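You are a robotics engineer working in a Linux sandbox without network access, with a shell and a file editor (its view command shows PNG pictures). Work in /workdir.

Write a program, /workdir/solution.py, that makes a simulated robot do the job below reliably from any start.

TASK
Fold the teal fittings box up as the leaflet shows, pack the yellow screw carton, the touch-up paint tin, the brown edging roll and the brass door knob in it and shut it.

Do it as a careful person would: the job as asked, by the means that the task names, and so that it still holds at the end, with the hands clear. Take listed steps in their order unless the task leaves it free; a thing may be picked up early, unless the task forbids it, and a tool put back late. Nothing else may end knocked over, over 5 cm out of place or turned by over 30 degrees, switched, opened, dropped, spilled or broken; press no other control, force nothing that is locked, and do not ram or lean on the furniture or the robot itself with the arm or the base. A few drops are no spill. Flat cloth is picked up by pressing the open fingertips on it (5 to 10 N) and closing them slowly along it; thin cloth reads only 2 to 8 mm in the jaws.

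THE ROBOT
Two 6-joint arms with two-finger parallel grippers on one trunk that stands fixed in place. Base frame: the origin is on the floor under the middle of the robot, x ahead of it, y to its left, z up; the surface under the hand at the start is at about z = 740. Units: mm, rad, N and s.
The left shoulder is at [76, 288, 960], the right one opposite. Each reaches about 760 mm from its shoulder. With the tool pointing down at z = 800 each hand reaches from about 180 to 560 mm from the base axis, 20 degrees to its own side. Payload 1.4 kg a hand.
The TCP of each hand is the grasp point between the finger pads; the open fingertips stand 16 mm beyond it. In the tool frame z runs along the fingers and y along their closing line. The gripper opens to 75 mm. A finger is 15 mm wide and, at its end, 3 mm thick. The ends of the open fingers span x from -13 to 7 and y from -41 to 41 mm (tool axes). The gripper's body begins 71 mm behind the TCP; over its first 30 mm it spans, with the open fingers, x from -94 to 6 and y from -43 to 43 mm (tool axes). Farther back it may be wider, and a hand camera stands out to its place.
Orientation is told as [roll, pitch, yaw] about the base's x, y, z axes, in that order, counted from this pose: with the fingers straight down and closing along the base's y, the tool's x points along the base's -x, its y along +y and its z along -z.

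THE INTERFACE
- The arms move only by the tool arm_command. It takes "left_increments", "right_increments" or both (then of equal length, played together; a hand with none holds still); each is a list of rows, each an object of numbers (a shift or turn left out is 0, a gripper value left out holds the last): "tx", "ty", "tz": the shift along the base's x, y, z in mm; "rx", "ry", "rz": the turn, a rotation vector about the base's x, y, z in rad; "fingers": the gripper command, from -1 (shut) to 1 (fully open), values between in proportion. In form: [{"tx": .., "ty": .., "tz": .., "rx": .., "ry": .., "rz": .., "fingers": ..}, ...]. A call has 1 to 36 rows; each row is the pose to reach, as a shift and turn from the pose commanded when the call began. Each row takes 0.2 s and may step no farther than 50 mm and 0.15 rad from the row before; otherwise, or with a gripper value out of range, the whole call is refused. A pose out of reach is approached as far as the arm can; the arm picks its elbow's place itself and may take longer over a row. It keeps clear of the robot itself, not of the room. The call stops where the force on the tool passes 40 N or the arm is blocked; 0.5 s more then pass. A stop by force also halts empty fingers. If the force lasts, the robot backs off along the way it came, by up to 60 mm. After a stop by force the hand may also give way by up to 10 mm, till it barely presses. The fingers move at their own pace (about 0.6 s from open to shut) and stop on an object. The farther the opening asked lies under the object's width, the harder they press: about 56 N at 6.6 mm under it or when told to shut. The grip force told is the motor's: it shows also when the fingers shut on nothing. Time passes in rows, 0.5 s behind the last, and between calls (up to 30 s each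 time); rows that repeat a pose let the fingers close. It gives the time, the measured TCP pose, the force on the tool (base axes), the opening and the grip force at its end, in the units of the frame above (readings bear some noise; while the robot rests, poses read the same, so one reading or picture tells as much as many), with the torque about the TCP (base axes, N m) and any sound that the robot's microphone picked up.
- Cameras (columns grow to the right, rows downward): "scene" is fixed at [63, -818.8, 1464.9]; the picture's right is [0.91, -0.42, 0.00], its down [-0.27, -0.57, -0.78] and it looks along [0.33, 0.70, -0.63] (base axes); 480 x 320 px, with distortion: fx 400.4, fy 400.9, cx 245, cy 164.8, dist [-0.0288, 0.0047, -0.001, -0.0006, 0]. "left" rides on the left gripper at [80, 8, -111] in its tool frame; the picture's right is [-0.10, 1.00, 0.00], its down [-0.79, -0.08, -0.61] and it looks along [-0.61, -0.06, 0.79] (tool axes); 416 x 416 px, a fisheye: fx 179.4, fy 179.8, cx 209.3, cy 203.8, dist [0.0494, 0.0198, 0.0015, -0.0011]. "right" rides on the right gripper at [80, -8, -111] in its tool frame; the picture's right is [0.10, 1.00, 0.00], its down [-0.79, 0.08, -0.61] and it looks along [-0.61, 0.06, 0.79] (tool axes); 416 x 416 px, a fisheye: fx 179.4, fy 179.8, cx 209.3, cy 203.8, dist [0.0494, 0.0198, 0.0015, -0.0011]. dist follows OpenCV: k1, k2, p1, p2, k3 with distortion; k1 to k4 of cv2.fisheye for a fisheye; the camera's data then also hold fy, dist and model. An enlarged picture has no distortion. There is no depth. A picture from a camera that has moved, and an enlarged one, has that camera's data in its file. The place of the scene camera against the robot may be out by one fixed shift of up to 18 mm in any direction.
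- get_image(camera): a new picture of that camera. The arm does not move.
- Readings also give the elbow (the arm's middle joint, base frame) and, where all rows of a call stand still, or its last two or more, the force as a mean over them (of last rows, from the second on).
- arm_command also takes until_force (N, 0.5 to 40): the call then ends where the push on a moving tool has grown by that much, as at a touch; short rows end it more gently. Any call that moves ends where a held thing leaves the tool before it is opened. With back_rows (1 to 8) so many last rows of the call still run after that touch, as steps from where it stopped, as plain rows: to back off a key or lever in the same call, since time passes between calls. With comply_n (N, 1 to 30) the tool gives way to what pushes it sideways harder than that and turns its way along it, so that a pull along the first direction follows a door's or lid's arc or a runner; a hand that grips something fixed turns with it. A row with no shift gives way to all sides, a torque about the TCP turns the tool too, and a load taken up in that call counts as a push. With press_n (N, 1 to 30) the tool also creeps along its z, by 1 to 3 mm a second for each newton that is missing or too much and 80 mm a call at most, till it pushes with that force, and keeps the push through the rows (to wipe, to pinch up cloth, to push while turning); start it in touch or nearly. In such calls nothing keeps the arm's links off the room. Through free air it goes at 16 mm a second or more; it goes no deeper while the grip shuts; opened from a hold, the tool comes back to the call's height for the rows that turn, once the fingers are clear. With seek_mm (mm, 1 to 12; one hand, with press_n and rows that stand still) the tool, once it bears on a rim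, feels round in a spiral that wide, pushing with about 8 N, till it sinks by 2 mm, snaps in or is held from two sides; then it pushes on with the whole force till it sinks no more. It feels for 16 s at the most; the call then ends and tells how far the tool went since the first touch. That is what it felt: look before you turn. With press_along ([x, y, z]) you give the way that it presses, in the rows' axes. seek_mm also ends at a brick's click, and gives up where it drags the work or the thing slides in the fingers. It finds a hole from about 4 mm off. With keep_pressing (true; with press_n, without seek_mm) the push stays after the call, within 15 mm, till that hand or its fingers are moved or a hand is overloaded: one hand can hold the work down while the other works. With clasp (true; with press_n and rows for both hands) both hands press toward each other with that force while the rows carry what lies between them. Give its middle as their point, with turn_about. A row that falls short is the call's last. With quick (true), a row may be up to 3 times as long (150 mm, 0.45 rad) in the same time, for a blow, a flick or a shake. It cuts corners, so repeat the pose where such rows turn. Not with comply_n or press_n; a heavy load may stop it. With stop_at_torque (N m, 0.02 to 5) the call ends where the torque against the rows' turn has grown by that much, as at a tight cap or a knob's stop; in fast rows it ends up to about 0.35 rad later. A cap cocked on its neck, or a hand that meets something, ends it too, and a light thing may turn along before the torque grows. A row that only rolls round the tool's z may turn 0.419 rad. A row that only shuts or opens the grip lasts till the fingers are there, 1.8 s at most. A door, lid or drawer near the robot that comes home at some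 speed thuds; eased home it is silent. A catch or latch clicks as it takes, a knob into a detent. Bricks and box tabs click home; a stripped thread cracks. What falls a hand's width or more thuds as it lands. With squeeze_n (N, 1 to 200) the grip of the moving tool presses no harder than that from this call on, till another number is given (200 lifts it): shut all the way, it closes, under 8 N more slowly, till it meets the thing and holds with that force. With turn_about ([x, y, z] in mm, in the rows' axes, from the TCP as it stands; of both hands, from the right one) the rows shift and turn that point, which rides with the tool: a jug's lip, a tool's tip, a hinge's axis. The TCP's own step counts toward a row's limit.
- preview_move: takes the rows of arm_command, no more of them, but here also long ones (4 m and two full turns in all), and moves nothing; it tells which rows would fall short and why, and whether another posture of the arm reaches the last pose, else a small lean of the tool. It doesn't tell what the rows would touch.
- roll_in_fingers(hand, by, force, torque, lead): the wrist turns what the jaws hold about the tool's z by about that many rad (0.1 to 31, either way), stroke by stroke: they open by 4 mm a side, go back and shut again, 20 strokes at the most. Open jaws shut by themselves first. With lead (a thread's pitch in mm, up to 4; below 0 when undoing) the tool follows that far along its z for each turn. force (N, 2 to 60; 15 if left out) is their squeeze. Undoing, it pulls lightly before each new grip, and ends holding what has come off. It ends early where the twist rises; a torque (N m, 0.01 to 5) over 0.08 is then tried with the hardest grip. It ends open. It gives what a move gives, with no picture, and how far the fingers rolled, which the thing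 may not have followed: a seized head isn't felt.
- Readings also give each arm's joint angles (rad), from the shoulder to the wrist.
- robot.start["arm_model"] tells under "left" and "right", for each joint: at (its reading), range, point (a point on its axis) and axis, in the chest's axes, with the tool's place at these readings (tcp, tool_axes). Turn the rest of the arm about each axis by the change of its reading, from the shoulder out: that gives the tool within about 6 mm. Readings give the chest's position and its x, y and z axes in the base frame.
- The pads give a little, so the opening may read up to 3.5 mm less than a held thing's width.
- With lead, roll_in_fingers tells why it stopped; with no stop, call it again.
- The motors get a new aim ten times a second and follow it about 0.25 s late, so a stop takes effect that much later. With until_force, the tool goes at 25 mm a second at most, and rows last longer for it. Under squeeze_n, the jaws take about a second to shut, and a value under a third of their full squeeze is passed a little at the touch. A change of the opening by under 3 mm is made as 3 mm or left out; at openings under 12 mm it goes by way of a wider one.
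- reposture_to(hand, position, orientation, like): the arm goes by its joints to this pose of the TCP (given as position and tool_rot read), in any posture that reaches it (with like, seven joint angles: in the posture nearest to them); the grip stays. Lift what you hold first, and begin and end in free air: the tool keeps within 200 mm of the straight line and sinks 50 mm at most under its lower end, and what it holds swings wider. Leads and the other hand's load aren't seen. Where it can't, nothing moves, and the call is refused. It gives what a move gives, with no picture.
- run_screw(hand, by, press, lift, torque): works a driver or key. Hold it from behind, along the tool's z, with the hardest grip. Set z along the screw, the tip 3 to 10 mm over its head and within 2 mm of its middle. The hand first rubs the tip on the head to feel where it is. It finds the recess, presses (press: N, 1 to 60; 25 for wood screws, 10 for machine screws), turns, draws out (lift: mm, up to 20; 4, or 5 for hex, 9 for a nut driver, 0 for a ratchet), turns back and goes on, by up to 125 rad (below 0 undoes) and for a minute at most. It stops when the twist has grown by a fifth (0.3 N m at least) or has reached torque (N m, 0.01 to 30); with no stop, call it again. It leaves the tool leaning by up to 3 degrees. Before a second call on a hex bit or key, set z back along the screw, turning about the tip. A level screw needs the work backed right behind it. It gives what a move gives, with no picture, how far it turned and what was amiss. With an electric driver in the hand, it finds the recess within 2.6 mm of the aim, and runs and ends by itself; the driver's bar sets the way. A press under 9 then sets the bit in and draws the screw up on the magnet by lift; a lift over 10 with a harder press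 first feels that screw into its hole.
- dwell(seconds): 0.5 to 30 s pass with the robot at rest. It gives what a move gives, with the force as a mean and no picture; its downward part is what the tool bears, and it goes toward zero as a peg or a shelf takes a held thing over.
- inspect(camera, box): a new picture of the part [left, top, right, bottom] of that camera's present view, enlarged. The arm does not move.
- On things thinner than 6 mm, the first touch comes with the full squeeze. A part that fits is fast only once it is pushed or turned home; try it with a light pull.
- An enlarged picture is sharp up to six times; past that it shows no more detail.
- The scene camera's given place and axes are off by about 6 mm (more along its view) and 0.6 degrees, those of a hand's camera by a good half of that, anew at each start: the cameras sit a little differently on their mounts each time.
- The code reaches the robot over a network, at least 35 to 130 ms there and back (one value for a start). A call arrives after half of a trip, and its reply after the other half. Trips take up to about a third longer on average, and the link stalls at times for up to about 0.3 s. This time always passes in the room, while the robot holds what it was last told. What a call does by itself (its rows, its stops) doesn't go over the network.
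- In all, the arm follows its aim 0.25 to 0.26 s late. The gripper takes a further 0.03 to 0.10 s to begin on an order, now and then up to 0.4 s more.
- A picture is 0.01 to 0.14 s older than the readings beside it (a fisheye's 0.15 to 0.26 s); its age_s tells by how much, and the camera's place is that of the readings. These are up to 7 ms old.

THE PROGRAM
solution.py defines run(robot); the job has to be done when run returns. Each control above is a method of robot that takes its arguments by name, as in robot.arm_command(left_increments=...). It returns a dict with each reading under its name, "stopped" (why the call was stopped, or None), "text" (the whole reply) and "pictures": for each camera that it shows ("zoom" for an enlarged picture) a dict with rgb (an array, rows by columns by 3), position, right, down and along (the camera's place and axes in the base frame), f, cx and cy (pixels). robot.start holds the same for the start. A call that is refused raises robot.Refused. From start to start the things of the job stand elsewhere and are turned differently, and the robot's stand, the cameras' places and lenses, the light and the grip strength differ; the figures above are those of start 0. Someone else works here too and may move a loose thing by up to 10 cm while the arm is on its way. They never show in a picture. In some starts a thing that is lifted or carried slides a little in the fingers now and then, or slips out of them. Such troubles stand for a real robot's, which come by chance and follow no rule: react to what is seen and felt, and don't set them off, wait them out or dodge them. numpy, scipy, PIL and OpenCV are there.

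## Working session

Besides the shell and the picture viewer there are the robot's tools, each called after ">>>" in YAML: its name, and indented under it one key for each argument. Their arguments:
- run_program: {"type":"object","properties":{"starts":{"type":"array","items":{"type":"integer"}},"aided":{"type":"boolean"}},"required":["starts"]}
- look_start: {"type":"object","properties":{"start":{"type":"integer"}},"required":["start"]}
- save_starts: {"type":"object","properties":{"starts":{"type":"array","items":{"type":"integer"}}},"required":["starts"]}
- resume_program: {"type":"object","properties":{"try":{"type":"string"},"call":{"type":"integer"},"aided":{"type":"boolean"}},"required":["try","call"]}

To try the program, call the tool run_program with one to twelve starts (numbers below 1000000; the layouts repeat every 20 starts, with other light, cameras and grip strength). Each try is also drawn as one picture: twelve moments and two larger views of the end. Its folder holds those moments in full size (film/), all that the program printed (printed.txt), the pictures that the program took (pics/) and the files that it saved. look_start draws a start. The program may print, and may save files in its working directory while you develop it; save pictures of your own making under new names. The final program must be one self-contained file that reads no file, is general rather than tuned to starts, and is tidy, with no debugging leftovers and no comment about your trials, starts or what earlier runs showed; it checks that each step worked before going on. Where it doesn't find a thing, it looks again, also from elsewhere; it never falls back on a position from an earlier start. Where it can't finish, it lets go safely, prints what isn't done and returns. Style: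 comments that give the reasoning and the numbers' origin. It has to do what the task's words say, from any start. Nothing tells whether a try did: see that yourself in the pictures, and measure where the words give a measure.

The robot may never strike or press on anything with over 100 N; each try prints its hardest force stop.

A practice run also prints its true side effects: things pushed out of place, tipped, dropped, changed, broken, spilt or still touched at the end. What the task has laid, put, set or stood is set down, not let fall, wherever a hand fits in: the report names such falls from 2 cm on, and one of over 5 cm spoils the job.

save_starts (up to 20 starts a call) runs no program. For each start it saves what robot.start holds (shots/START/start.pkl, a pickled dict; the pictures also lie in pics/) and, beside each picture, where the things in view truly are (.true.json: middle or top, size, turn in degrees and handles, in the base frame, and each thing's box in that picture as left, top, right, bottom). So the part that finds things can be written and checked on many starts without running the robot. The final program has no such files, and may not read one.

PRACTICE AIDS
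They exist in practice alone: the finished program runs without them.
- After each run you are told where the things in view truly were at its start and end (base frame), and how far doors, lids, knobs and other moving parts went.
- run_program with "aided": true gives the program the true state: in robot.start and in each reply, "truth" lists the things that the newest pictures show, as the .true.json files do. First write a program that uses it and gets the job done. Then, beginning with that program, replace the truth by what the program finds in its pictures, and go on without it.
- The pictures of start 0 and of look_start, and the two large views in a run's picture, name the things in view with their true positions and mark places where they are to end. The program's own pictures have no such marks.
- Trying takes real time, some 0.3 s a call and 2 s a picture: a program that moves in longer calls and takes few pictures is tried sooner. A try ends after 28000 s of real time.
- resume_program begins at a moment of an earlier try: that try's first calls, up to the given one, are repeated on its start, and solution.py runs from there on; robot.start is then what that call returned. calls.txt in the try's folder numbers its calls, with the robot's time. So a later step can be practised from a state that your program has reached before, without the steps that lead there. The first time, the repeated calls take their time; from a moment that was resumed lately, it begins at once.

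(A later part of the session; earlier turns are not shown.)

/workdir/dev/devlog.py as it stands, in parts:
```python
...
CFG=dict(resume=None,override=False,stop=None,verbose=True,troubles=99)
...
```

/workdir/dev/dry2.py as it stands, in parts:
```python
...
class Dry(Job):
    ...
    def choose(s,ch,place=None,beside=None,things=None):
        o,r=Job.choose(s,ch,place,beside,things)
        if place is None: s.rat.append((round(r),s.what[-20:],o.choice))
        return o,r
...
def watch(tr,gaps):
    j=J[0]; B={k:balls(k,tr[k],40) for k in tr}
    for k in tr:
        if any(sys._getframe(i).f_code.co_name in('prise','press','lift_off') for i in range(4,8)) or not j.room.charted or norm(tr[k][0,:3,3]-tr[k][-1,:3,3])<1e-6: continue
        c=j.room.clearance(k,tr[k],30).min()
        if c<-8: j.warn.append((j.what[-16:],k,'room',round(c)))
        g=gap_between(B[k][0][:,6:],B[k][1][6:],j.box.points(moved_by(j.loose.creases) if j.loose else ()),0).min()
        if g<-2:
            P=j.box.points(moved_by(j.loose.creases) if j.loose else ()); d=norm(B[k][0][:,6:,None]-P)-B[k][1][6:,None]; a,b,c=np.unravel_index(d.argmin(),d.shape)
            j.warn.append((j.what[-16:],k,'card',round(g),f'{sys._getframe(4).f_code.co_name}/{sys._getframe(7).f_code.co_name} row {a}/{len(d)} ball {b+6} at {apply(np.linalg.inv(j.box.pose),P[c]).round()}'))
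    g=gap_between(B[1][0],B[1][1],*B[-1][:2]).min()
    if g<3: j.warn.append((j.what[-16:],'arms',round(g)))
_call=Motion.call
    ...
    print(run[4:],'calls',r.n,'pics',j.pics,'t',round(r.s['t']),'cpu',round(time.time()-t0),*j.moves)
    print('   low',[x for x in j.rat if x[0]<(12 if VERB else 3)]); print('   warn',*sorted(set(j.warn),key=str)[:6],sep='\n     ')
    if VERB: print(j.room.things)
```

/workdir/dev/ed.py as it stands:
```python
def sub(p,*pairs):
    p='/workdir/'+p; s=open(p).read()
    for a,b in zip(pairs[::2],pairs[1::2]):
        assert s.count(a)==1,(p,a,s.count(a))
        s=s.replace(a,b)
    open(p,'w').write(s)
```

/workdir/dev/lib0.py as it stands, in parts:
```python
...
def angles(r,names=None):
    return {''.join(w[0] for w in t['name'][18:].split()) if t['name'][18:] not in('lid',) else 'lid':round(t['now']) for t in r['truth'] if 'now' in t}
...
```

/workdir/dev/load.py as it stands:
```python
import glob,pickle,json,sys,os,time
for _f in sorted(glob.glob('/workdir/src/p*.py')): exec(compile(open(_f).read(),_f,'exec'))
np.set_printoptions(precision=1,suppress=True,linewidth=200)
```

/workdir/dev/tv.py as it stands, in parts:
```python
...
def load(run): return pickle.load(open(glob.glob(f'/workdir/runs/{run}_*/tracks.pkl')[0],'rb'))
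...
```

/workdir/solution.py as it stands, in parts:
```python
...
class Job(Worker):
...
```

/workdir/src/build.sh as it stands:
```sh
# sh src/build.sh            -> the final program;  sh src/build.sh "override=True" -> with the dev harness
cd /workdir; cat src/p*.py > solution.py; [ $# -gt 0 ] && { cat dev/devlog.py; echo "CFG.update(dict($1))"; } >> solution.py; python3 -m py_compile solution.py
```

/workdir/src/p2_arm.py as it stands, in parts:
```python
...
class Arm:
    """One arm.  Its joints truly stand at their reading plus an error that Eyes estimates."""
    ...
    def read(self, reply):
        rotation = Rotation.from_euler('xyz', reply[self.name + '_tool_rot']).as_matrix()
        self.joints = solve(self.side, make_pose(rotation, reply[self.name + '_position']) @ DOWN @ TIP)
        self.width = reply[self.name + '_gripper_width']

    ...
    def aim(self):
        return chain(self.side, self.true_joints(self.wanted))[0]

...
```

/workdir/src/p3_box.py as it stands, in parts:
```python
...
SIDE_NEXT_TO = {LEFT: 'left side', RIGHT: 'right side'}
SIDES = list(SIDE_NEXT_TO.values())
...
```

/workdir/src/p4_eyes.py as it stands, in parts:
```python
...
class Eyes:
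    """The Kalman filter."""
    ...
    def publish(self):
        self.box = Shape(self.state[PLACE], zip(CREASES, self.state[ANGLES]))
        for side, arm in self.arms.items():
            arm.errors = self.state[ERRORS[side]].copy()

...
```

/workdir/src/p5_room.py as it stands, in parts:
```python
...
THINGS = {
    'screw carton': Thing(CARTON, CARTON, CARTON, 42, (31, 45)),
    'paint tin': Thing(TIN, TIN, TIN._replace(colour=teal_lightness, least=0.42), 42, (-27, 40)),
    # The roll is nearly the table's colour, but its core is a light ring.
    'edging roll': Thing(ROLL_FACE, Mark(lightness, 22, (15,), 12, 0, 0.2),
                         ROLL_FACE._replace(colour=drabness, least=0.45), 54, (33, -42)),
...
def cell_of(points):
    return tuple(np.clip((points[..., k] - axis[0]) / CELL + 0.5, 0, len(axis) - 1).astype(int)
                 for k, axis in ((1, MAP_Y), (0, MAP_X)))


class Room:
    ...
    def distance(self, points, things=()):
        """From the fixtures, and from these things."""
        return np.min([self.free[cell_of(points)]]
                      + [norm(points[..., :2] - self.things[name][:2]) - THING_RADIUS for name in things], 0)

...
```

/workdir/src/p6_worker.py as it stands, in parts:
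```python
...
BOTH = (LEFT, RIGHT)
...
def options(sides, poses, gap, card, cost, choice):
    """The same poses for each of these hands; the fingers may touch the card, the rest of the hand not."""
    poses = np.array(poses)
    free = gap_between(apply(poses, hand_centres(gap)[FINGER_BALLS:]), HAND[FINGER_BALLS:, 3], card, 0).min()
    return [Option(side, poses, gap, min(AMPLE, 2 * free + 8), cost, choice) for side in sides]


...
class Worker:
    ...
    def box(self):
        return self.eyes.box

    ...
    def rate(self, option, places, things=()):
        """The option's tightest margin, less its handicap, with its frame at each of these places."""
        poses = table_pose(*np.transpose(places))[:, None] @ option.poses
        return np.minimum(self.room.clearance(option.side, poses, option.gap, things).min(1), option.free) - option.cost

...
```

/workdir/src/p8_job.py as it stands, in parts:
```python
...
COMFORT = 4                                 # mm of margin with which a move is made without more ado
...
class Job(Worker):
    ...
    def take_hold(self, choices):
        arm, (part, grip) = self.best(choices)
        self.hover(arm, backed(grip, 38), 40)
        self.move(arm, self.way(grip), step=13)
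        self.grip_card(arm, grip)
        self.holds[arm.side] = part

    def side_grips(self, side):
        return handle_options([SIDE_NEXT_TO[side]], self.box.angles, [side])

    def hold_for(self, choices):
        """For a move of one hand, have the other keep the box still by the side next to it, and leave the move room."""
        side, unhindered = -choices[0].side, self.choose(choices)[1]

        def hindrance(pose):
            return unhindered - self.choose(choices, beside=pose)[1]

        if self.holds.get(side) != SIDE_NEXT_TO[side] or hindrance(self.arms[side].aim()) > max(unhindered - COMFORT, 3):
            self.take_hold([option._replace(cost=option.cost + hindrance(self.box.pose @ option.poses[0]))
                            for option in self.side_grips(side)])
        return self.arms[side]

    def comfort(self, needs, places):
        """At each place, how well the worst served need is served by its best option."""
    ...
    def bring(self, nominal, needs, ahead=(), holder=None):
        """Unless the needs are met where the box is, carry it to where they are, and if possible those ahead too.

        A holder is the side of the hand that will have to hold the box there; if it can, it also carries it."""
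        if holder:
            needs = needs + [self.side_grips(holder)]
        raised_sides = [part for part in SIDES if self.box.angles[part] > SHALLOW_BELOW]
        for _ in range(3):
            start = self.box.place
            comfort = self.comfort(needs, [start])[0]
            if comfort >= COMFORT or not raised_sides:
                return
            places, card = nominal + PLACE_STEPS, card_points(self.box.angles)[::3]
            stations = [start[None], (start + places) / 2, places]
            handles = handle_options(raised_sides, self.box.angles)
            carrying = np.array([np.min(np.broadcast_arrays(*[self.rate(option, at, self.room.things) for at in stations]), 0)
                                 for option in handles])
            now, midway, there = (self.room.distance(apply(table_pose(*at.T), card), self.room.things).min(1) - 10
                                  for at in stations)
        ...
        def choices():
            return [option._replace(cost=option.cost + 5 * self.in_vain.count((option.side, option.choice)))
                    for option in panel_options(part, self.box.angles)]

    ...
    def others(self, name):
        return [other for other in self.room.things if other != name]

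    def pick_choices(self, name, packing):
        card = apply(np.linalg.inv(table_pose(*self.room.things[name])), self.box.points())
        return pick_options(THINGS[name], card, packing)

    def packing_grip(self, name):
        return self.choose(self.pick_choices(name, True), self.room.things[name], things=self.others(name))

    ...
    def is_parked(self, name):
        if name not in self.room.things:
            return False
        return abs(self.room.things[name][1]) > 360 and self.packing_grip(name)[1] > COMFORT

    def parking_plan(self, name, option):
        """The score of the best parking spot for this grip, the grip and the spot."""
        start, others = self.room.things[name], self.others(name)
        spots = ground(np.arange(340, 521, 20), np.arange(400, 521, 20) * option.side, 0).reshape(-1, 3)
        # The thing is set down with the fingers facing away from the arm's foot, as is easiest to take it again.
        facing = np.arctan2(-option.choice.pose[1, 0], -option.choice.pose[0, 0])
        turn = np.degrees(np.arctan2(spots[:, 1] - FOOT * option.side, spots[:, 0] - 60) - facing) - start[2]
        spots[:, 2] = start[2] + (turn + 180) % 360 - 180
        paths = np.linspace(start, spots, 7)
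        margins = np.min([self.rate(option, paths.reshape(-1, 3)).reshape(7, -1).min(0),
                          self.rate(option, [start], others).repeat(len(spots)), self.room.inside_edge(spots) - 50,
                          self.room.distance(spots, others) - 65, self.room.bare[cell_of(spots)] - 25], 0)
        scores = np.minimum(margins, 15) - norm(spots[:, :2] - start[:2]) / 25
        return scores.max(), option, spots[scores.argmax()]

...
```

```bash
cd /workdir && nproc && sed -i 's/if place is None: s.rat.append/if place is None and sys._getframe(1).f_code.co_name=="best": s.rat.append/; s/if g<3: j.warn/if g<15: j.warn/' dev/dry2.py && (for n in 0 12 14 15 16 17 2 3 7 8; do echo $n; done | OMP_NUM_THREADS=1 xargs -P 4 -I{} sh -c 'python3 dev/dry2.py {} > /tmp/dry_{}.txt 2>&1'); for n in 0 12 14 15 16 17 2 3 7 8; do cut -c1-420 /tmp/dry_$n.txt | grep -v "^   warn$" | head -6; done
```

```text
2
GIVEUP moving the edging roll aside
start0 calls 54 pics 14 t 102 cpu 18
   low []
{'door knob': array([ 291., -347.,    0.]), 'screw carton': array([340. , 400. ,  19.7]), 'paint tin': array([440. , 400. ,  14.7]), 'edging roll': array([ 520. , -400. ,  -12.3])}
start12 calls 341 pics 161 t 717 cpu 152 left side up[380, 0, 0] locking the [460, 30, 38] left wing in[350, -120, 45] right wing i[350, -150, 45] shutting the[385, -10, 45]
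   low [(7, 'the left back ear in', ('right side', array([[ -1. ,   0. ,   0.3,   0. ],
       [  0. ,   1. ,   0.1, -97.8],
       [ -0.3,   0.1,  -1. ,  27. ],
       [  0. ,   0. ,   0. ,   1. ]]))), (-2, 'the left back ear in', (1, np.float64(100.0), np.float64(0.0))), (7, 'he right back ear in', ('left side', array([[-1. ,  0. ,  0.3,  0. ],
       [-0. ,  1. , -0.1, 97.8],
start14 calls 332 pics 162 t 689 cpu 142 right front [385, 30, -13] locking the [460, 30, 38] left wing in[335, -120, 45] right wing i[335, -90, 38] flap in[335, -120, 52] packing the [385, -10, 45]
   low [(11, 'he left front ear in', ('right side', array([[ -0.9,   0. ,   0.5,   0. ],
       [  0. ,   1. ,   0. , -97.8],
       [ -0.5,   0.1,  -0.9,  27. ],
       [  0. ,   0. ,   0. ,   1. ]]))), (11, 'e right front ear in', (1, np.float64(110.0), 15)), (8, 'ng the right wing in', (-1, 38, 0)), (6, 'aising the back wall', (-1, 30))]
     ('ding the flap in', 1, 'card', -10, 'send/prise row 3/6 ball 7 at [200.  80.   2.]')
start15 calls 326 pics 155 t 673 cpu 116 right side u[380, 0, 0] locking the [460, 30, 38] left wing in[290, -90, 45] packing the [385, -10, 45]
   low [(7, 'the left back ear in', ('right side', array([[ -1. ,   0. ,   0.3,   0. ],
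       [  0. ,   1. ,   0.1, -97.8],
       [ -0.3,   0.1,  -1. ,  27. ],
       [  0. ,   0. ,   0. ,   1. ]]))), (-2, 'the left back ear in', (1, np.float64(100.0), np.float64(0.0))), (7, 'he right back ear in', ('left side', array([[-1. ,  0. ,  0.3,  0. ],
       [-0. ,  1. , -0.1, 97.8],
start16 calls 321 pics 157 t 663 cpu 117 left front e[400, 30, 20] right front [400, 120, -6] locking the [460, 30, 38] left wing in[290, -120, 38] packing the [385, -10, 45]
   low [(7, 'ng the right side up', (-1, 44, 0)), (9, 'ng the right wing in', (-1, 32, 16)), (10, 'folding the flap in', (1, 32, -16))]
     ('ding the flap in', 1, 'card', -6, 'send/prise row 1/5 ball 7 at [184.  64.   2.]')
     ('ding the flap in', 1, 'card', -6, 'send/prise row 4/7 ball 7 at [200.  64.   2.]')
     ('ding the flap in', 1, 'card', -7, 'send/prise row 1/15 ball 7 at [184.  64.   2.]')
     ('ding the flap in', 1, 'card', -7, 'send/prise row 2/15 ball 7 at [168.  64.   2.]')
GIVEUP moving the edging roll aside
start17 calls 54 pics 14 t 101 cpu 21
   low []
{'door knob': array([ 411., -301.,    0.]), 'screw carton': array([340. , 400. , 199.7]), 'paint tin': array([460., 400.,  14.]), 'edging roll': array([ 480. , -400. ,  -13.4])}
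GIVEUP moving the door knob aside
start2 calls 61 pics 16 t 119 cpu 19
   low []
{'screw carton': array([360. , 400. ,  18.4]), 'paint tin': array([480. , 400. ,  13.4]), 'edging roll': array([ 340. , -420. ,  -23.2]), 'door knob': array([ 480. , -400. ,  -13.4])}
start3 calls 313 pics 152 t 653 cpu 79 right front [415, 0, -13] locking the [460, 30, 38] left wing in[305, -90, 45] packing the [385, -10, 45]
   low []
     ('ding the flap in', 1, 'card', -6, 'send/prise row 0/14 ball 9 at [168. -32.   2.]')
     ('ding the flap in', 1, 'card', -6, 'send/prise row 4/5 ball 9 at [168. -32.   2.]')
     ('ding the flap in', 1, 'room', -13)
     ('g the front wall', 1, 'card', -7, 'send/press row 3/6 ball 6 at [56. 99. 33.]')
start7 calls 328 pics 165 t 689 cpu 97 left front e[415, 0, 13] right front [400, 60, -6] locking the [460, 60, 30] left wing in[290, -120, 45] right wing i[260, -90, 15] flap in[290, -120, 45] raising the [385, -10, 45]
   low [(6, 'ing the left side up', (1, 32, 16)), (6, 'he right back ear in', (-1, np.float64(100.0), 15)), (6, 'cking the front wall', (1, 30)), (9, 'ng the right wing in', (-1, 22)), (8, 'ng the right wing in', (-1, 38, 16)), (6, 'ng the right wing in', (-1, 38, 16))]
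     ('ding the flap in', 1, 'card', -5, 'send/prise row 0/14 ball 9 at [168. -32.   2.]')
     ('ding the flap in', 1, 'card', -6, 'send/prise row 3/5 ball 7 at [184.  48.   2.]')
     ('ding the flap in', 1, 'room', -14)
     ('g the front wall', 1, 'card', -6, 'send/press row 3/6 ball 6 at [56. 99. 33.]')
start8 calls 317 pics 156 t 666 cpu 83 left front e[415, 0, 20] right front [385, 90, -6] locking the [460, 30, 38] left wing in[290, -120, 45] raising the [385, -10, 45]
   low []
     ('ding the flap in', 1, 'card', -5, 'send/prise row 0/14 ball 9 at [168. -32.   2.]')
     ('ding the flap in', 1, 'card', -6, 'send/prise row 3/5 ball 7 at [184.  48.   2.]')
     ('ding the flap in', 1, 'room', -14)
     ('g the front wall', 1, 'card', -7, 'send/press row 3/6 ball 6 at [56. 99. 33.]')
```

```bash
cd /workdir && cat > dev/dbg.py <<'E'
import sys; src=open('dev/dry2.py').read(); exec(src)
name=[n for n in THINGS if n in j.what][0]
o,r=j.packing_grip(name); print(name,j.room.things[name],r,o.side,o.cost,o.free)
for o in j.pick_choices(name,True):
    if o.side==-1: print(round(j.rate(o,[j.room.things[name]],j.others(name))[0]),round(j.rate(o,[j.room.things[name]])[0]),o.free,o.cost,end=' | ')
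print(j.room.distance(j.room.things[name][None]))
E
python3 dev/dbg.py 0 2>&1 | tail -5; git status 2>/dev/null | head -3
```

```text
   low []
   warn
{'door knob': array([ 291., -347.,    0.]), 'screw carton': array([340. , 400. ,  19.7]), 'paint tin': array([440. , 400. ,  14.7]), 'edging roll': array([ 520. , -400. ,  -12.3])}
edging roll [ 520.  -400.   -12.3] -1.0 -1 1.0 20
-1 -1 20 1.0 | -1 -1 20 1.0 | -5 -5 20 1.0 | -9 -9 20 1.0 | -17 -17 20 1.0 | -21 -21 20 1.0 | -29 -29 20 1.0 | -76 -76 20 1.0 | -125 -125 20 1.0 | -172 -172 20 1.0 | -125 -125 20 1.0 | -76 -76 20 1.0 | -37 -37 20 1.0 | -33 -33 20 1.0 | -25 -25 20 1.0 | -17 -17 20 1.0 | -9 -9 20 1.0 | -5 -5 20 1.0 | [84.]
```

```bash
cd /workdir && cat > /tmp/e.py <<'E'
exec(open('dev/ed.py').read())
sub('src/p8_job.py','''    def hold_for(self, choices):
        """For a move of one hand, have the other keep the box still by the side next to it, and leave the move room."""
        side, unhindered = -choices[0].side, self.choose(choices)[1]

        def hindrance(pose):
            return unhindered - self.choose(choices, beside=pose)[1]

        if self.holds.get(side) != SIDE_NEXT_TO[side] or hindrance(self.arms[side].aim()) > max(unhindered - COMFORT, 3):
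            self.take_hold([option._replace(cost=option.cost + hindrance(self.box.pose @ option.poses[0]))
                            for option in self.side_grips(side)])
        return self.arms[side]
''','''    def grips_beside(self, choices):
        """The other hand's grips on the side next to it, each no freer than it leaves the best of these options."""
        return [grip._replace(free=min(grip.free, self.choose(choices, beside=self.box.pose @ grip.poses[0])[1]))
                for grip in self.side_grips(-choices[0].side)]

    def hold_for(self, choices):
        """For a move of one hand, have the other keep the box still."""
        holder, grips = self.arms[-choices[0].side], self.grips_beside(choices)
        if (self.holds.get(holder.side) != SIDE_NEXT_TO[holder.side]
                or self.choose(choices, beside=holder.aim())[1] < min(COMFORT, self.choose(grips)[1] - 2)):
            self.take_hold(grips)
        return holder
''','''        A holder is the side of the hand that will have to hold the box there; if it can, it also carries it."""
''','''        A holder is the side of the hand that will hold the box for the first need; if it can, it also carries it."""
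''','''            comfort = self.comfort(needs, [start])[0]
            if comfort''','''            comfort = self.comfort(needs + [self.grips_beside(needs[0])] if holder else needs, [start])[0]
            if comfort''',
'''self.packing_grip(name)[1] > COMFORT''','''self.packing_grip(name)[1] > -5''',
'''                          self.room.distance(spots, others) - 65, self.room.bare[cell_of(spots)] - 25], 0)''',
'''                          self.room.distance(spots, others) - 65, self.room.distance(spots) - 85,
                          self.room.bare[cell_of(spots)] - 25], 0)''')
E
python3 /tmp/e.py; sed -i 's/s.rat.append((round(r),s.what\[-20:\],o.choice))/s.rat.append((round(r),s.what[-20:],o.side))/; s/if g<-2:/if g<-11:/; s/if c<-8: j.warn/if c<-15: j.warn/; s/^    if VERB: print(j.room.things)//; s/(12 if VERB else 3)/5/' dev/dry2.py;  (for n in 0 12 14 17 2 7; do echo $n; done | OMP_NUM_THREADS=1 xargs -P 2 -I{} sh -c 'python3 dev/dry2.py {} > /tmp/dry_{}.txt 2>&1'); for n in 0 12 14 17 2 7; do cut -c1-420 /tmp/dry_$n.txt | grep -v "^   warn$" | head -6; done
```

```text
start0 calls 337 pics 170 t 694 cpu 80 left side up[380, 30, 0] left front e[415, 0, 13] right front [400, 60, -13] locking the [460, 30, 38] left wing in[290, -120, 45] right wing i[275, -120, 22] flap in[290, -120, 45] raising the [385, -10, 45]
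   low []
     ('he right wing in', -1, 'room', -19)
     ('he right wing in', -1, 'room', -23)
     ('he right wing in', -1, 'room', -34)
start12 calls 338 pics 166 t 711 cpu 79 left side up[380, 0, 0] left back ea[415, 0, 13] right front [400, 0, -13] locking the [460, 30, 38] left wing in[350, -120, 45] right wing i[350, -150, 45] shutting the[385, -10, 45]
   low [(3, 'ng the right wing in', -1)]
     ('ding the flap in', 1, 'room', -28)
     ('ding the flap in', 1, 'room', -45)
     ('ding the flap in', 1, 'room', -49)
     ('ding the flap in', 1, 'room', -60)
start14 calls 332 pics 162 t 689 cpu 70 right front [385, 30, -13] locking the [460, 30, 38] left wing in[335, -120, 45] right wing i[335, -90, 38] flap in[335, -120, 52] packing the [385, -10, 45]
   low []
     ('ding the flap in', 1, 'room', -25)
     ('ding the flap in', 1, 'room', -37)
     ('ding the flap in', 1, 'room', -41)
     ('ding the flap in', 1, 'room', -52)
start17 calls 331 pics 162 t 679 cpu 65 left side up[380, 0, 0] left back ea[415, 0, 13] right front [415, 0, -13] locking the [460, 30, 38] left wing in[305, -60, 45] packing the [385, -10, 45]
   low []
     ('he right wing in', -1, 'card', -13, 'send/prise row 0/6 ball 18 at [ 31. -97.  50.]')
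     ('he right wing in', -1, 'card', -13, 'send/prise row 0/7 ball 18 at [ 31. -97.  50.]')
     ('he right wing in', -1, 'card', -14, 'send/prise row 6/7 ball 18 at [ 47. -97.  50.]')
     ('he right wing in', -1, 'card', -21, 'send/prise row 1/8 ball 18 at [ 39. -97.  50.]')
start2 calls 347 pics 174 t 735 cpu 82 right side u[380, 60, 8] left back ea[415, 0, 20] right front [385, 90, -6] locking the [445, 60, 38] left wing in[290, -120, 45] right wing i[290, -90, 45] right wing i[260, -60, 15] flap in[290, -120, 45] raising the [385, -10, 45]
   low [(4, 'cking the front wall', -1)]
     ('ding the flap in', 1, 'room', -32)
     ('ding the flap in', 1, 'room', -42)
     ('ding the flap in', 1, 'room', -53)
     ('he right wing in', -1, 'card', -18, 'send/prise row 0/6 ball 18 at [ 31. -97.  50.]')
start7 calls 328 pics 165 t 689 cpu 69 left front e[415, 0, 13] right front [400, 60, -6] locking the [460, 60, 30] left wing in[290, -120, 45] right wing i[260, -90, 15] flap in[290, -120, 45] raising the [385, -10, 45]
   low []
     ('he right wing in', -1, 'card', -15, 'send/prise row 0/6 ball 18 at [ 31. -97.  50.]')
     ('he right wing in', -1, 'card', -15, 'send/prise row 0/7 ball 18 at [ 31. -97.  50.]')
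     ('he right wing in', -1, 'card', -15, 'send/prise row 2/8 ball 18 at [ 31. -97.  50.]')
     ('he right wing in', -1, 'room', -23)
```

```bash
cd /workdir && sh src/build.sh "override=False,troubles=4,verbose=True,stop='locking'" && cat >> solution.py <<'E'
_run2=run
def run(robot):
    global ARMS_APART
    CFG['resume']=('072_start134',218) if robot.start['t']<420 else ('072_start139',253)
    ARMS_APART=-100
    _rec=Job.recover
    def rec(self):
        global ARMS_APART
        ARMS_APART=25; _rec(self)
    Job.recover=rec
    _run2(robot)
E
python3 -m py_compile solution.py
```

```text
(no output)
```

>>> resume_program:
  try: "072_start134"
  call: 218
  aided: true

```text
start 134: the program ran to its end; ended at 575 s after 82 calls; force stops 0; side effects: spares left side is still touched; picture: runs/075_start134/film.png
truly, at the start (base frame, mm): teal fittings box middle [475.0, 60.0, 741.0], turned -53.0 degrees; yellow screw carton middle [522.0, 370.0, 752.0], turned -32.0 degrees; teal fittings box inside top [477.0, 61.0, 743.0], turned -53.0 degrees; touch-up paint tin middle [366.0, 263.0, 755.0], turned 94.0 degrees; brown edging roll middle [605.0, -235.0, 751.0], turned -82.0 degrees; brass door knob middle [568.0, -105.0, 753.0], turned -26.0 degrees; teal fittings box left side middle [403.0, 157.0, 741.0], turned to 0.0 degrees (shut 90.0, open 0.0); teal fittings box left front ear middle [321.0, 95.0, 741.0], turned to -0.0 degrees (shut 90.0, open 0.0); teal fittings box left back ear middle [484.0, 216.0, 741.0], turned to 0.0 degrees (shut 90.0, open 0.0); teal fittings box front wall middle [395.0, 0.0, 741.0], turned to -0.0 degrees (shut 90.0, open 0.0); teal fittings box left lid wing middle [569.0,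 267.0, 741.0], turned to 0.0 degrees (shut 90.0, open 0.0); teal fittings box wall top middle [373.0, -17.0, 741.0], turned to -0.0 degrees (shut 90.0, open 0.0); teal fittings box back wall middle [556.0, 120.0, 741.0], turned to -0.0 degrees (shut 90.0, open 0.0); teal fittings box inner wall middle [351.0, -33.0, 741.0], turned to 0.0 degrees (shut 90.0, open 0.0); teal fittings box lid middle [633.0, 177.0, 741.0], turned to 0.0 degrees (shut 90.0, open 0.0); teal fittings box right side middle [547.0, -37.0, 741.0], turned to 0.0 degrees (shut 90.0, open 0.0)
truly, at the end (base frame, mm): teal fittings box middle [406.0, 37.0, 741.0], turned -101.0 degrees; yellow screw carton middle [522.0, 370.0, 752.0], turned -32.0 degrees; teal fittings box inside top [408.0, 36.0, 743.0], turned -101.0 degrees; brown edging roll middle [535.0, -390.0, 751.0], turned -89.0 degrees; brass door knob middle [414.0, -392.0, 753.0], turned -43.0 degrees; teal fittings box left side middle [426.0, 133.0, 766.0], turned to 87.1 degrees (shut 90.0, open 0.0); teal fittings box right back ear middle [465.0, -48.0, 768.0], turned to 87.0 degrees (shut 90.0, open 0.0); teal fittings box left front ear middle [346.0, 119.0, 767.0], turned to 86.1 degrees (shut 90.0, open 0.0); teal fittings box left back ear middle [494.0, 91.0, 767.0], turned to 85.9 degrees (shut 90.0, open 0.0); teal fittings box right side middle [387.0, -60.0, 766.0], turned to 84.5 degrees (shut 90.0, open 0.0); teal fittings box back wall middle [505.0, 17.0, 741.0], turned to 0.0 degrees (shut 90.0, open 0.0); teal fittings box front wall middle [308.0, 57.0, 742.0], turned to 0.2 degrees (shut 90.0, open 0.0); teal fittings box wall top middle [281.0, 62.0, 742.0], turned to -0.0 degrees (shut 90.0, open 0.0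); teal fittings box right lid wing middle [580.0, -111.0, 742.0], turned to 0.5 degrees (shut 90.0, open 0.0); teal fittings box right front ear middle [319.0, -17.0, 768.0], turned to 86.0 degrees (shut 90.0, open 0.0); teal fittings box lid middle [599.0, -2.0, 742.0], turned to -0.0 degrees (shut 90.0, open 0.0)
truly, parts that move: teal fittings box left side turns from 90 (shut) to 0 (open) degrees: 0 at the start, 0 to 141.5 on the way, 87.1 at the end; teal fittings box left front ear turns from 90 (shut) to 0 (open) degrees: -0 at the start, -11.2 to 145 on the way, 86.1 at the end; teal fittings box left back ear turns from 90 (shut) to 0 (open) degrees: 0 at the start, -11.5 to 144.7 on the way, 85.9 at the end; teal fittings box front wall turns from 90 (shut) to 0 (open) degrees: -0 at the start, -0 to 1.3 on the way, 0.2 at the end; teal fittings box left lid wing turns from 90 (shut) to 0 (open) degrees: 0 at the start, 0 to 1.1 on the way, 1 at the end; teal fittings box wall top turns from 90 (shut) to 0 (open) degrees: -0 at the start, -0 to -0 on the way, -0 at the end; teal fittings box back wall turns from 90 (shut) to 0 (open) degrees: -0 at the start, -1.4 to 0.8 on the way, 0 at the end; teal fittings box inner wall turns from 90 (shut) to 0 (open) degrees: 0 at the start, 0 to 0 on the way, -0 at the end
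227 !! crease<fold_ear<stepped ['left hand out of reach, approached as far as the arm can: row 10 (row ']
227 TROUBLE folding the left front ear in a pose was out of reach
folding the left front ear in: a pose was out of reach
halted
calls 300 real 490 sim 575.2 {'arm_c': '48,328', 'get_i': '22,35', 'repos': '2,2', 'inspe': '6,6', 'dwell': '4,102'} truth fw0.2 wt-0.0 iw-0.0 bw0.0 lid-0.0 flap0.0 ls87.1 lfe86.1 lbe85.9 lw1.0 rs84.5 rfe86.0 rbe87.0 rw0.5
```

>>> resume_program:
  try: "072_start139"
  call: 253
  aided: true

```text
start 139: the program ran to its end; ended at 560 s after 39 calls; force stops 0; side effects: spares left side is still touched; picture: runs/076_start139/film.png
truly, at the start (base frame, mm): teal fittings box middle [397.0, -45.0, 741.0], turned -51.0 degrees; yellow screw carton middle [415.0, 225.0, 752.0], turned 19.0 degrees; teal fittings box inside top [398.0, -44.0, 743.0], turned -51.0 degrees; touch-up paint tin middle [276.0, 239.0, 755.0], turned -43.0 degrees; brown edging roll middle [283.0, -301.0, 751.0], turned 170.0 degrees; brass door knob middle [456.0, -223.0, 753.0], turned -27.0 degrees; teal fittings box right front ear middle [394.0, -203.0, 741.0], turned to -0.0 degrees (shut 90.0, open 0.0); teal fittings box front wall middle [319.0, -109.0, 741.0], turned to -0.0 degrees (shut 90.0, open 0.0); teal fittings box wall top middle [298.0, -126.0, 741.0], turned to -0.0 degrees (shut 90.0, open 0.0); teal fittings box inner wall middle [277.0, -143.0, 741.0], turned to 0.0 degrees (shut 90.0, open 0.0); teal fittings box right side middle [474.0, -138.0, 741.0], turned to 0.0 degrees (shut 90.0, open 0.0); teal fittings box left side middle [320.0, 48.0, 741.0], turned to 0.0 degrees (shut 90.0, open 0.0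); teal fittings box left front ear middle [241.0, -17.0, 741.0], turned to -0.0 degrees (shut 90.0, open 0.0); teal fittings box left back ear middle [398.0, 112.0, 741.0], turned to 0.0 degrees (shut 90.0, open 0.0); teal fittings box right back ear middle [551.0, -74.0, 741.0], turned to 0.0 degrees (shut 90.0, open 0.0); teal fittings box back wall middle [475.0, 19.0, 741.0], turned to -0.0 degrees (shut 90.0, open 0.0)
truly, at the end (base frame, mm): teal fittings box middle [410.0, 13.0, 742.0], turned -101.0 degrees; yellow screw carton middle [401.0, 410.0, 752.0], turned 18.0 degrees; teal fittings box inside top [412.0, 12.0, 743.0], turned -101.0 degrees; touch-up paint tin middle [322.0, 510.0, 755.0], turned -27.0 degrees; brown edging roll middle [354.0, -393.0, 751.0], turned 111.0 degrees; brass door knob middle [474.0, -385.0, 753.0], turned -41.0 degrees; teal fittings box left side middle [429.0, 108.0, 766.0], turned to 87.2 degrees (shut 90.0, open 0.0); teal fittings box right back ear middle [468.0, -76.0, 770.0], turned to 87.5 degrees (shut 90.0, open 0.0); teal fittings box left front ear middle [350.0, 94.0, 768.0], turned to 86.1 degrees (shut 90.0, open 0.0); teal fittings box left back ear middle [497.0, 67.0, 767.0], turned to 86.5 degrees (shut 90.0, open 0.0); teal fittings box right side middle [390.0, -87.0, 765.0], turned to 78.2 degrees (shut 90.0, open 0.0); teal fittings box back wall middle [509.0, -7.0, 741.0], turned to 0.3 degrees (shut 90.0, open 0.0); teal fittings box front wall middle [311.0, 32.0, 742.0], turned to 0.3 degrees (shut 90.0, open 0.0); teal fittings box wall top middle [284.0, 38.0, 743.0], turned to -0.0 degrees (shut 90.0, open 0.0); teal fittings box right lid wing middle [584.0, -135.0, 742.0], turned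 to 1.0 degrees (shut 90.0, open 0.0); teal fittings box right front ear middle [322.0, -44.0, 772.0], turned to 86.0 degrees (shut 90.0, open 0.0)
truly, parts that move: teal fittings box right front ear turns from 90 (shut) to 0 (open) degrees: -0 at the start, -12.9 to 144.7 on the way, 86 at the end; teal fittings box front wall turns from 90 (shut) to 0 (open) degrees: -0 at the start, -0 to 0.6 on the way, 0.3 at the end; teal fittings box wall top turns from 90 (shut) to 0 (open) degrees: -0 at the start, -0 to -0 on the way, -0 at the end; teal fittings box inner wall turns from 90 (shut) to 0 (open) degrees: 0 at the start, 0 to 0 on the way, -0 at the end; teal fittings box right side turns from 90 (shut) to 0 (open) degrees: 0 at the start, 0 to 142.3 on the way, 78.2 at the end; teal fittings box left side turns from 90 (shut) to 0 (open) degrees: 0 at the start, 0 to 143.4 on the way, 87.2 at the end; teal fittings box left front ear turns from 90 (shut) to 0 (open) degrees: -0 at the start, -16.1 to 145 on the way, 86.1 at the end; teal fittings box left back ear turns from 90 (shut) to 0 (open) degrees: 0 at the start, -16.5 to 145.5 on the way, 86.5 at the end
258 !! crease<fold_ear<stepped ['right hand out of reach, approached as far as the arm can: row 20 (row']
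258 TROUBLE folding the right back ear in a pose was out of reach
folding the right back ear in: a pose was out of reach
halted
calls 292 real 147 sim 560.0 {'arm_c': '22,99', 'get_i': '11,15', 'repos': '2,3', 'inspe': '3,2', 'dwell': '1,21'} truth fw0.3 wt-0.0 iw-0.0 bw0.3 lid-0.0 flap0.0 ls87.2 lfe86.1 lbe86.5 lw1.1 rs78.2 rfe86.0 rbe87.5 rw1.0
```

```bash
cd /workdir; cat > dev/sides.py <<'E'
exec(open('/workdir/dev/load.py').read())
for run in sorted(glob.glob('runs/072_*'))+glob.glob('runs/070_*')+glob.glob('runs/076_*'):
    CK=pickle.load(open(run+'/ck.pkl','rb')); out=[]
    for n,(what,blob) in sorted(CK.items()):
        if what.startswith(('locking','shutting')) or 'wing' in what and not any('wing' in o for o in out):
            d=pickle.loads(blob); T=d['truth']; g=lambda p:round(T[p][1]['now'])
            out.append(f"{n}{what[:4] if 'wing' not in what else 'wing'}:ls{g('left side')},rs{g('right side')}"+(f",fe{g('left front ear')},{g('right front ear')},F{g('front wall')},{g('wall top')},{g('inner wall')}" if not what.startswith('shut') else f",be{g('left back ear')},{g('right back ear')},B{g('back wall')},{g('lid')}"))
    print(run[-3:],*out)
E
python3 dev/sides.py; for r in 123 124 128 134 136 131; do echo == $r; grep -n "TROUBLE" runs/072_start$r/full.txt | cut -c1-160 | head -5; done
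```

```text
120 269lock:ls87,rs84,fe85,86,F0,0,0 292lock:ls87,rs84,fe85,86,F17,11,16 329wing:ls89,rs89,fe90,90,F89,90,89 582shut:ls89,rs90,be87,87,B27,-1
123 270lock:ls86,rs85,fe86,86,F0,0,0 293lock:ls86,rs84,fe86,86,F19,11,14 329wing:ls89,rs89,fe90,90,F89,90,89 558shut:ls89,rs89,be86,87,B26,2
124 254lock:ls86,rs85,fe86,86,F0,0,0 277lock:ls87,rs85,fe86,86,F22,10,11 313wing:ls89,rs89,fe90,90,F89,90,89 553shut:ls89,rs89,be86,87,B30,0 578shut:ls89,rs89,be86,87,B23,0 597shut:ls89,rs89,be86,87,B23,-1
126 259lock:ls86,rs84,fe86,86,F0,0,0 282lock:ls87,rs84,fe86,85,F20,10,14 323wing:ls89,rs89,fe90,90,F89,88,91 568shut:ls89,rs89,be87,87,B27,0
127 263lock:ls86,rs84,fe86,87,F0,0,0 286lock:ls87,rs84,fe86,86,F23,7,9 326wing:ls89,rs89,fe90,90,F89,90,89 607shut:ls89,rs89,be87,87,B30,0
128 251lock:ls86,rs85,fe86,86,F0,0,0 274lock:ls86,rs85,fe86,85,F17,10,12 287lock:ls86,rs85,fe86,85,F26,8,10 326wing:ls89,rs89,fe90,90,F89,90,89 589shut:ls89,rs89,be86,87,B29,0
131 254lock:ls86,rs85,fe86,86,F0,0,0 277lock:ls86,rs84,fe86,86,F14,11,18 318wing:ls89,rs89,fe90,90,F89,83,96 583shut:ls89,rs89,be87,87,B29,0
134
135 235lock:ls87,rs84,fe86,86,F0,0,0 259lock:ls86,rs84,fe86,86,F20,10,13 299wing:ls89,rs89,fe90,90,F89,90,89 534shut:ls89,rs89,be86,86,B24,5
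136 264lock:ls86,rs84,fe86,85,F0,0,0 287lock:ls87,rs84,fe86,85,F18,10,14 323wing:ls89,rs89,fe90,90,F89,90,89 603shut:ls89,rs89,be87,87,B28,0
137 265lock:ls87,rs86,fe86,86,F0,0,0 288lock:ls87,rs86,fe86,86,F16,13,11 325wing:ls89,rs89,fe90,90,F89,90,89 546shut:ls89,rs89,be86,87,B28,0
139
t12 262lock:ls87,rs85,fe86,86,F0,0,0 285lock:ls87,rs85,fe86,86,F19,11,13 331lock:ls86,rs85,fe86,86,F51,50,49 365wing:ls89,rs89,fe90,90,F89,91,89 623shut:ls89,rs89,be87,87,B24,7 660shut:ls89,rs89,be87,87,B48,39 686shut:ls90,rs90,be90,87,B90,92 696shut:ls90,rs90,be90,87,B90,92
139 292lock:ls87,rs78,fe86,86,F0,0,0
== 123
49:72 TROUBLE moving the paint tin aside the fingers read 0.0 mm, not its width
60:85 TROUBLE moving the paint tin aside it is not where it should be
== 124
537:565 TROUBLE shutting the lid the box has moved
554:586 TROUBLE shutting the lid the box does not look as expected
== 128
486:513 TROUBLE packing the screw carton it is not where it should be
== 134
52:75 TROUBLE moving the edging roll aside it has slipped out of the fingers
191:227 TROUBLE folding the left front ear in a pose was out of reach
== 136
534:553 TROUBLE packing the door knob the fingers read 0.0 mm, not its width
545:566 TROUBLE packing the door knob it is not where it should be
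== 131
```

```bash
cd /workdir && cat > /tmp/a.py <<'E'
exec(open('/workdir/dev/load.py').read())
for run in sorted(glob.glob('runs/072_*'))+glob.glob('runs/076_*'):
    CK=pickle.load(open(run+'/ck.pkl','rb'))
    for n,(what,blob) in sorted(CK.items()):
        if what.startswith('locking'):
            d=pickle.loads(blob); E=Eyes({s:Arm(s) for s in BOTH}); E.state=d['state']; E.publish(); print(run[-3:],[(round(E.box.angles[p]),round(d['truth'][p][1]['now'])) for p in SIDES],end=' ')
E
python3 /tmp/a.py; echo; sed -n 40,70p runs/072_start123/full.txt | cut -c1-130; echo; sed -n 524,560p runs/072_start124/full.txt | cut -c1-150
```

```text
120 [(85, 87), (84, 84)] 120 [(87, 87), (85, 84)] 123 [(82, 86), (85, 85)] 123 [(82, 86), (85, 84)] 124 [(82, 86), (85, 85)] 124 [(82, 87), (86, 85)] 126 [(84, 86), (84, 84)] 126 [(85, 87), (85, 84)] 127 [(83, 86), (84, 84)] 127 [(87, 87), (84, 84)] 128 [(83, 86), (85, 85)] 128 [(84, 86), (86, 85)] 128 [(83, 86), (85, 85)] 131 [(86, 86), (84, 85)] 131 [(85, 86), (84, 84)] 135 [(84, 87), (84, 84)] 135 [(83, 86), (85, 84)] 136 [(86, 86), (83, 84)] 136 [(88, 87), (85, 84)] 137 [(84, 87), (86, 86)] 137 [(84, 87), (87, 86)] 139 [(85, 87), (78, 78)] 
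65 pinpoint sighting<locate<park 478,399,14 off -2,-1 0.85
65 -- moving the paint tin aside 125.2
66 travel<travel<pick l 118,302,74 lag -1,-0,-1 F -2,1,2 w65.5 
67 pinpoint sighting<locate<pick 496,237,0 off -3,4 0.91
68 pick<park<stepped l 116,307,41 lag -1,-1,-1 F 1,-1,2 w65.5 
69 settle<pick<park l 116,306,41 lag -2,1,-2 F -5,1,1 w65.5 
70 settle<pick<park l 115,307,40 lag 3,-1,0 F -2,0,-1 w65.5 
71 pick<park<stepped l 116,306,9 lag -1,0,-3 F 1,0,2 w65.5 
72 pick<park<stepped l 116,306,9 lag -2,1,-5 F -3,1,1 w0.0 
72 TROUBLE moving the paint tin aside the fingers read 0.0 mm, not its width
73 release_all<recover l 94,310,62 lag 1,2,-1 F 5,-1,-1 w19.9 
74 travel<travel<rest l -43,522,120 lag 0,0,-0 F -3,-3,-0 w74.9 
77 travel<travel<find_box l 36,17,172 lag -1,-2,-3 F -1,2,-0 w74.9 
79 travel<travel<rest l -43,522,120 lag -1,-0,-1 F -1,-1,2 w74.9 
81 travel<travel<find_box r 66,6,172 lag 1,1,1 F -4,-2,-1 w74.9 
83 travel<travel<rest r -156,-330,120 lag -1,-0,-1 F -0,-1,1 w74.9 
83 see find_box<recover OK 697,9 at 421,-82,8 by 0,0,0 err 1,-8,-1
83 -- moving the paint tin aside 159.4
84 travel<travel<pick l 116,306,75 lag -1,-2,-0 F -3,2,0 w65.9 
85 pinpoint sighting<locate<pick 500,216,0 off 4,-21 0.00
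85 TROUBLE moving the paint tin aside it is not where it should be
86 release_all<recover l 104,306,108 lag -1,1,-2 F 3,0,-0 w74.9 
87 travel<travel<rest l -43,522,120 lag 0,0,-1 F -3,-2,0 w74.9 
90 travel<travel<find_box l 36,17,171 lag -2,-0,-2 F -4,3,-0 w74.9 
92 travel<travel<rest l -43,522,120 lag -0,-1,-1 F -1,-2,1 w74.9 
94 travel<travel<find_box r 66,6,172 lag 0,1,-1 F -2,-1,-1 w74.9 
96 travel<travel<rest r -156,-330,120 lag -1,2,-2 F -1,2,0 w74.9 
96 see find_box<recover OK 698,3 at 421,-82,8 by -0,-0,0 err 1,-8,-1
96 -- moving the paint tin aside 185.4
97 travel<travel<tour l -39,320,190 lag 1,-1,-1 F 3,-1,1 w74.9 
99 travel<travel<tour l 49,227,160 lag 1,1,-1 F 2,-1,0 w74.9 

552 put<pack<stepped r -25,-42,83 lag 2,-2,-0 F -1,0,-3 w74.6 
553 pinpoint sighting<locate<pack 402,-56,0 off 1,1 0.73
553 -- shutting the lid 1049.1
554 travel<travel<hover r -96,-10,65 lag -1,1,-2 F -0,-1,2 w0.0 
555 see glance<hover<swing_lid OK 132,0 at 389,-9,45 by -0,1,-0 err 2,12,2
556 swing_lid<shut<stepped r -81,-9,35 lag -3,1,-4 F -3,0,2 w0.0 
557 travel<travel<hover l 255,28,81 lag 5,1,3 F -4,6,0 w0.0 
558 see glance<hover<swing_lid NO 89,51 at 396,-14,43 by 7,-5,-2 err 5,20,8
560 see glance<hover<swing_lid OK 408,36 at 393,-22,37 by 4,-13,-8 err 2,12,2
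561 swing_lid<shut<stepped l 1,40,96 lag 1,2,-1 F 0,-0,2 w0.0 bw23.0
562 swing_lid<shut<stepped r -110,-50,85 lag -0,1,2 F -1,1,-3 w0.0 bw23.0
563 see glance<tuck_flap<swing_lid NO 51,110 at 395,-31,32 by 2,-8,-5 err 1,16,4 bw 91/23.0*
565 see glance<tuck_flap<swing_lid NO 242,94 at 396,-36,30 by 3,-14,-6 err 2,11,2 bw 101/23.0*
565 TROUBLE shutting the lid the box has moved
566 release_all<recover l 5,52,127 lag -2,1,-2 F -0,1,-1 w19.9 bw23.0
567 release_all<recover r -130,-49,114 lag 1,-1,1 F 3,-1,-1 w19.9 bw23.0
568 travel<travel<rest l 203,413,120 lag -1,-1,2 F -5,-1,1 w74.9 bw23.0
569 travel<travel<rest r -310,-277,120 lag 1,-0,-1 F 0,3,-1 w74.9 
572 travel<travel<find_box l 49,3,217 lag -2,-1,-1 F -1,6,-1 w74.9 bw23.0 lid-0.5
574 travel<travel<rest l 203,413,120 lag -2,0,-0 F -5,-1,-0 w74.9 
576 travel<travel<find_box r 47,-0,217 lag -1,1,0 F -6,-1,-3 w74.9 bw23.0 lid-0.5
578 travel<travel<rest r -310,-277,120 lag 0,1,0 F -0,3,0 w74.9 
578 see find_box<recover OK 665,2 at 396,-36,30 by 3,-14,-7 err 2,11,2 bw 20/23.0 lid 3/-0.5
578 -- shutting the lid 1101.4
579 travel<travel<hover l -10,99,65 lag -2,1,-2 F 0,-0,2 w40.1 
580 see glance<hover<take_hold OK 125,0 at 399,-37,30 by 3,-0,-0 err 5,10,2
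581 take_hold<bring<swing_lid l -0,98,27 lag -2,1,-3 F -1,3,2 w40.1 
582 grip_card<take_hold<bring l -0,98,27 lag -2,2,-4 F -1,2,1 w2.2 
583 bring<swing_lid<shut l -25,124,27 lag -2,7,-5 F 1,-4,-2 w1.9 
586 see look<bring<swing_lid NO 236,33 at 378,-5,45 by -7,5,-0 err 1,9,2
586 TROUBLE shutting the lid the box does not look as expected
587 release_all<recover l -11,107,65 lag -0,2,1 F -0,-3,-2 w22.1 
588 travel<travel<rest l 258,364,120 lag -2,3,1 F -3,-0,-0 w74.9 
591 travel<travel<find_box l 52,-17,172 lag -0,-1,-0 F -0,-0,-1 w74.9 
593 travel<travel<rest l 258,364,120 lag -3,3,-3 F 1,-0,-1 w74.9 
595 travel<travel<find_box r 68,-1,172 lag 3,1,0 F 1,-0,0 w74.9 
597 travel<travel<rest r -350,-244,120 lag 0,-0,2 F -1,-4,-0 w74.9 
```

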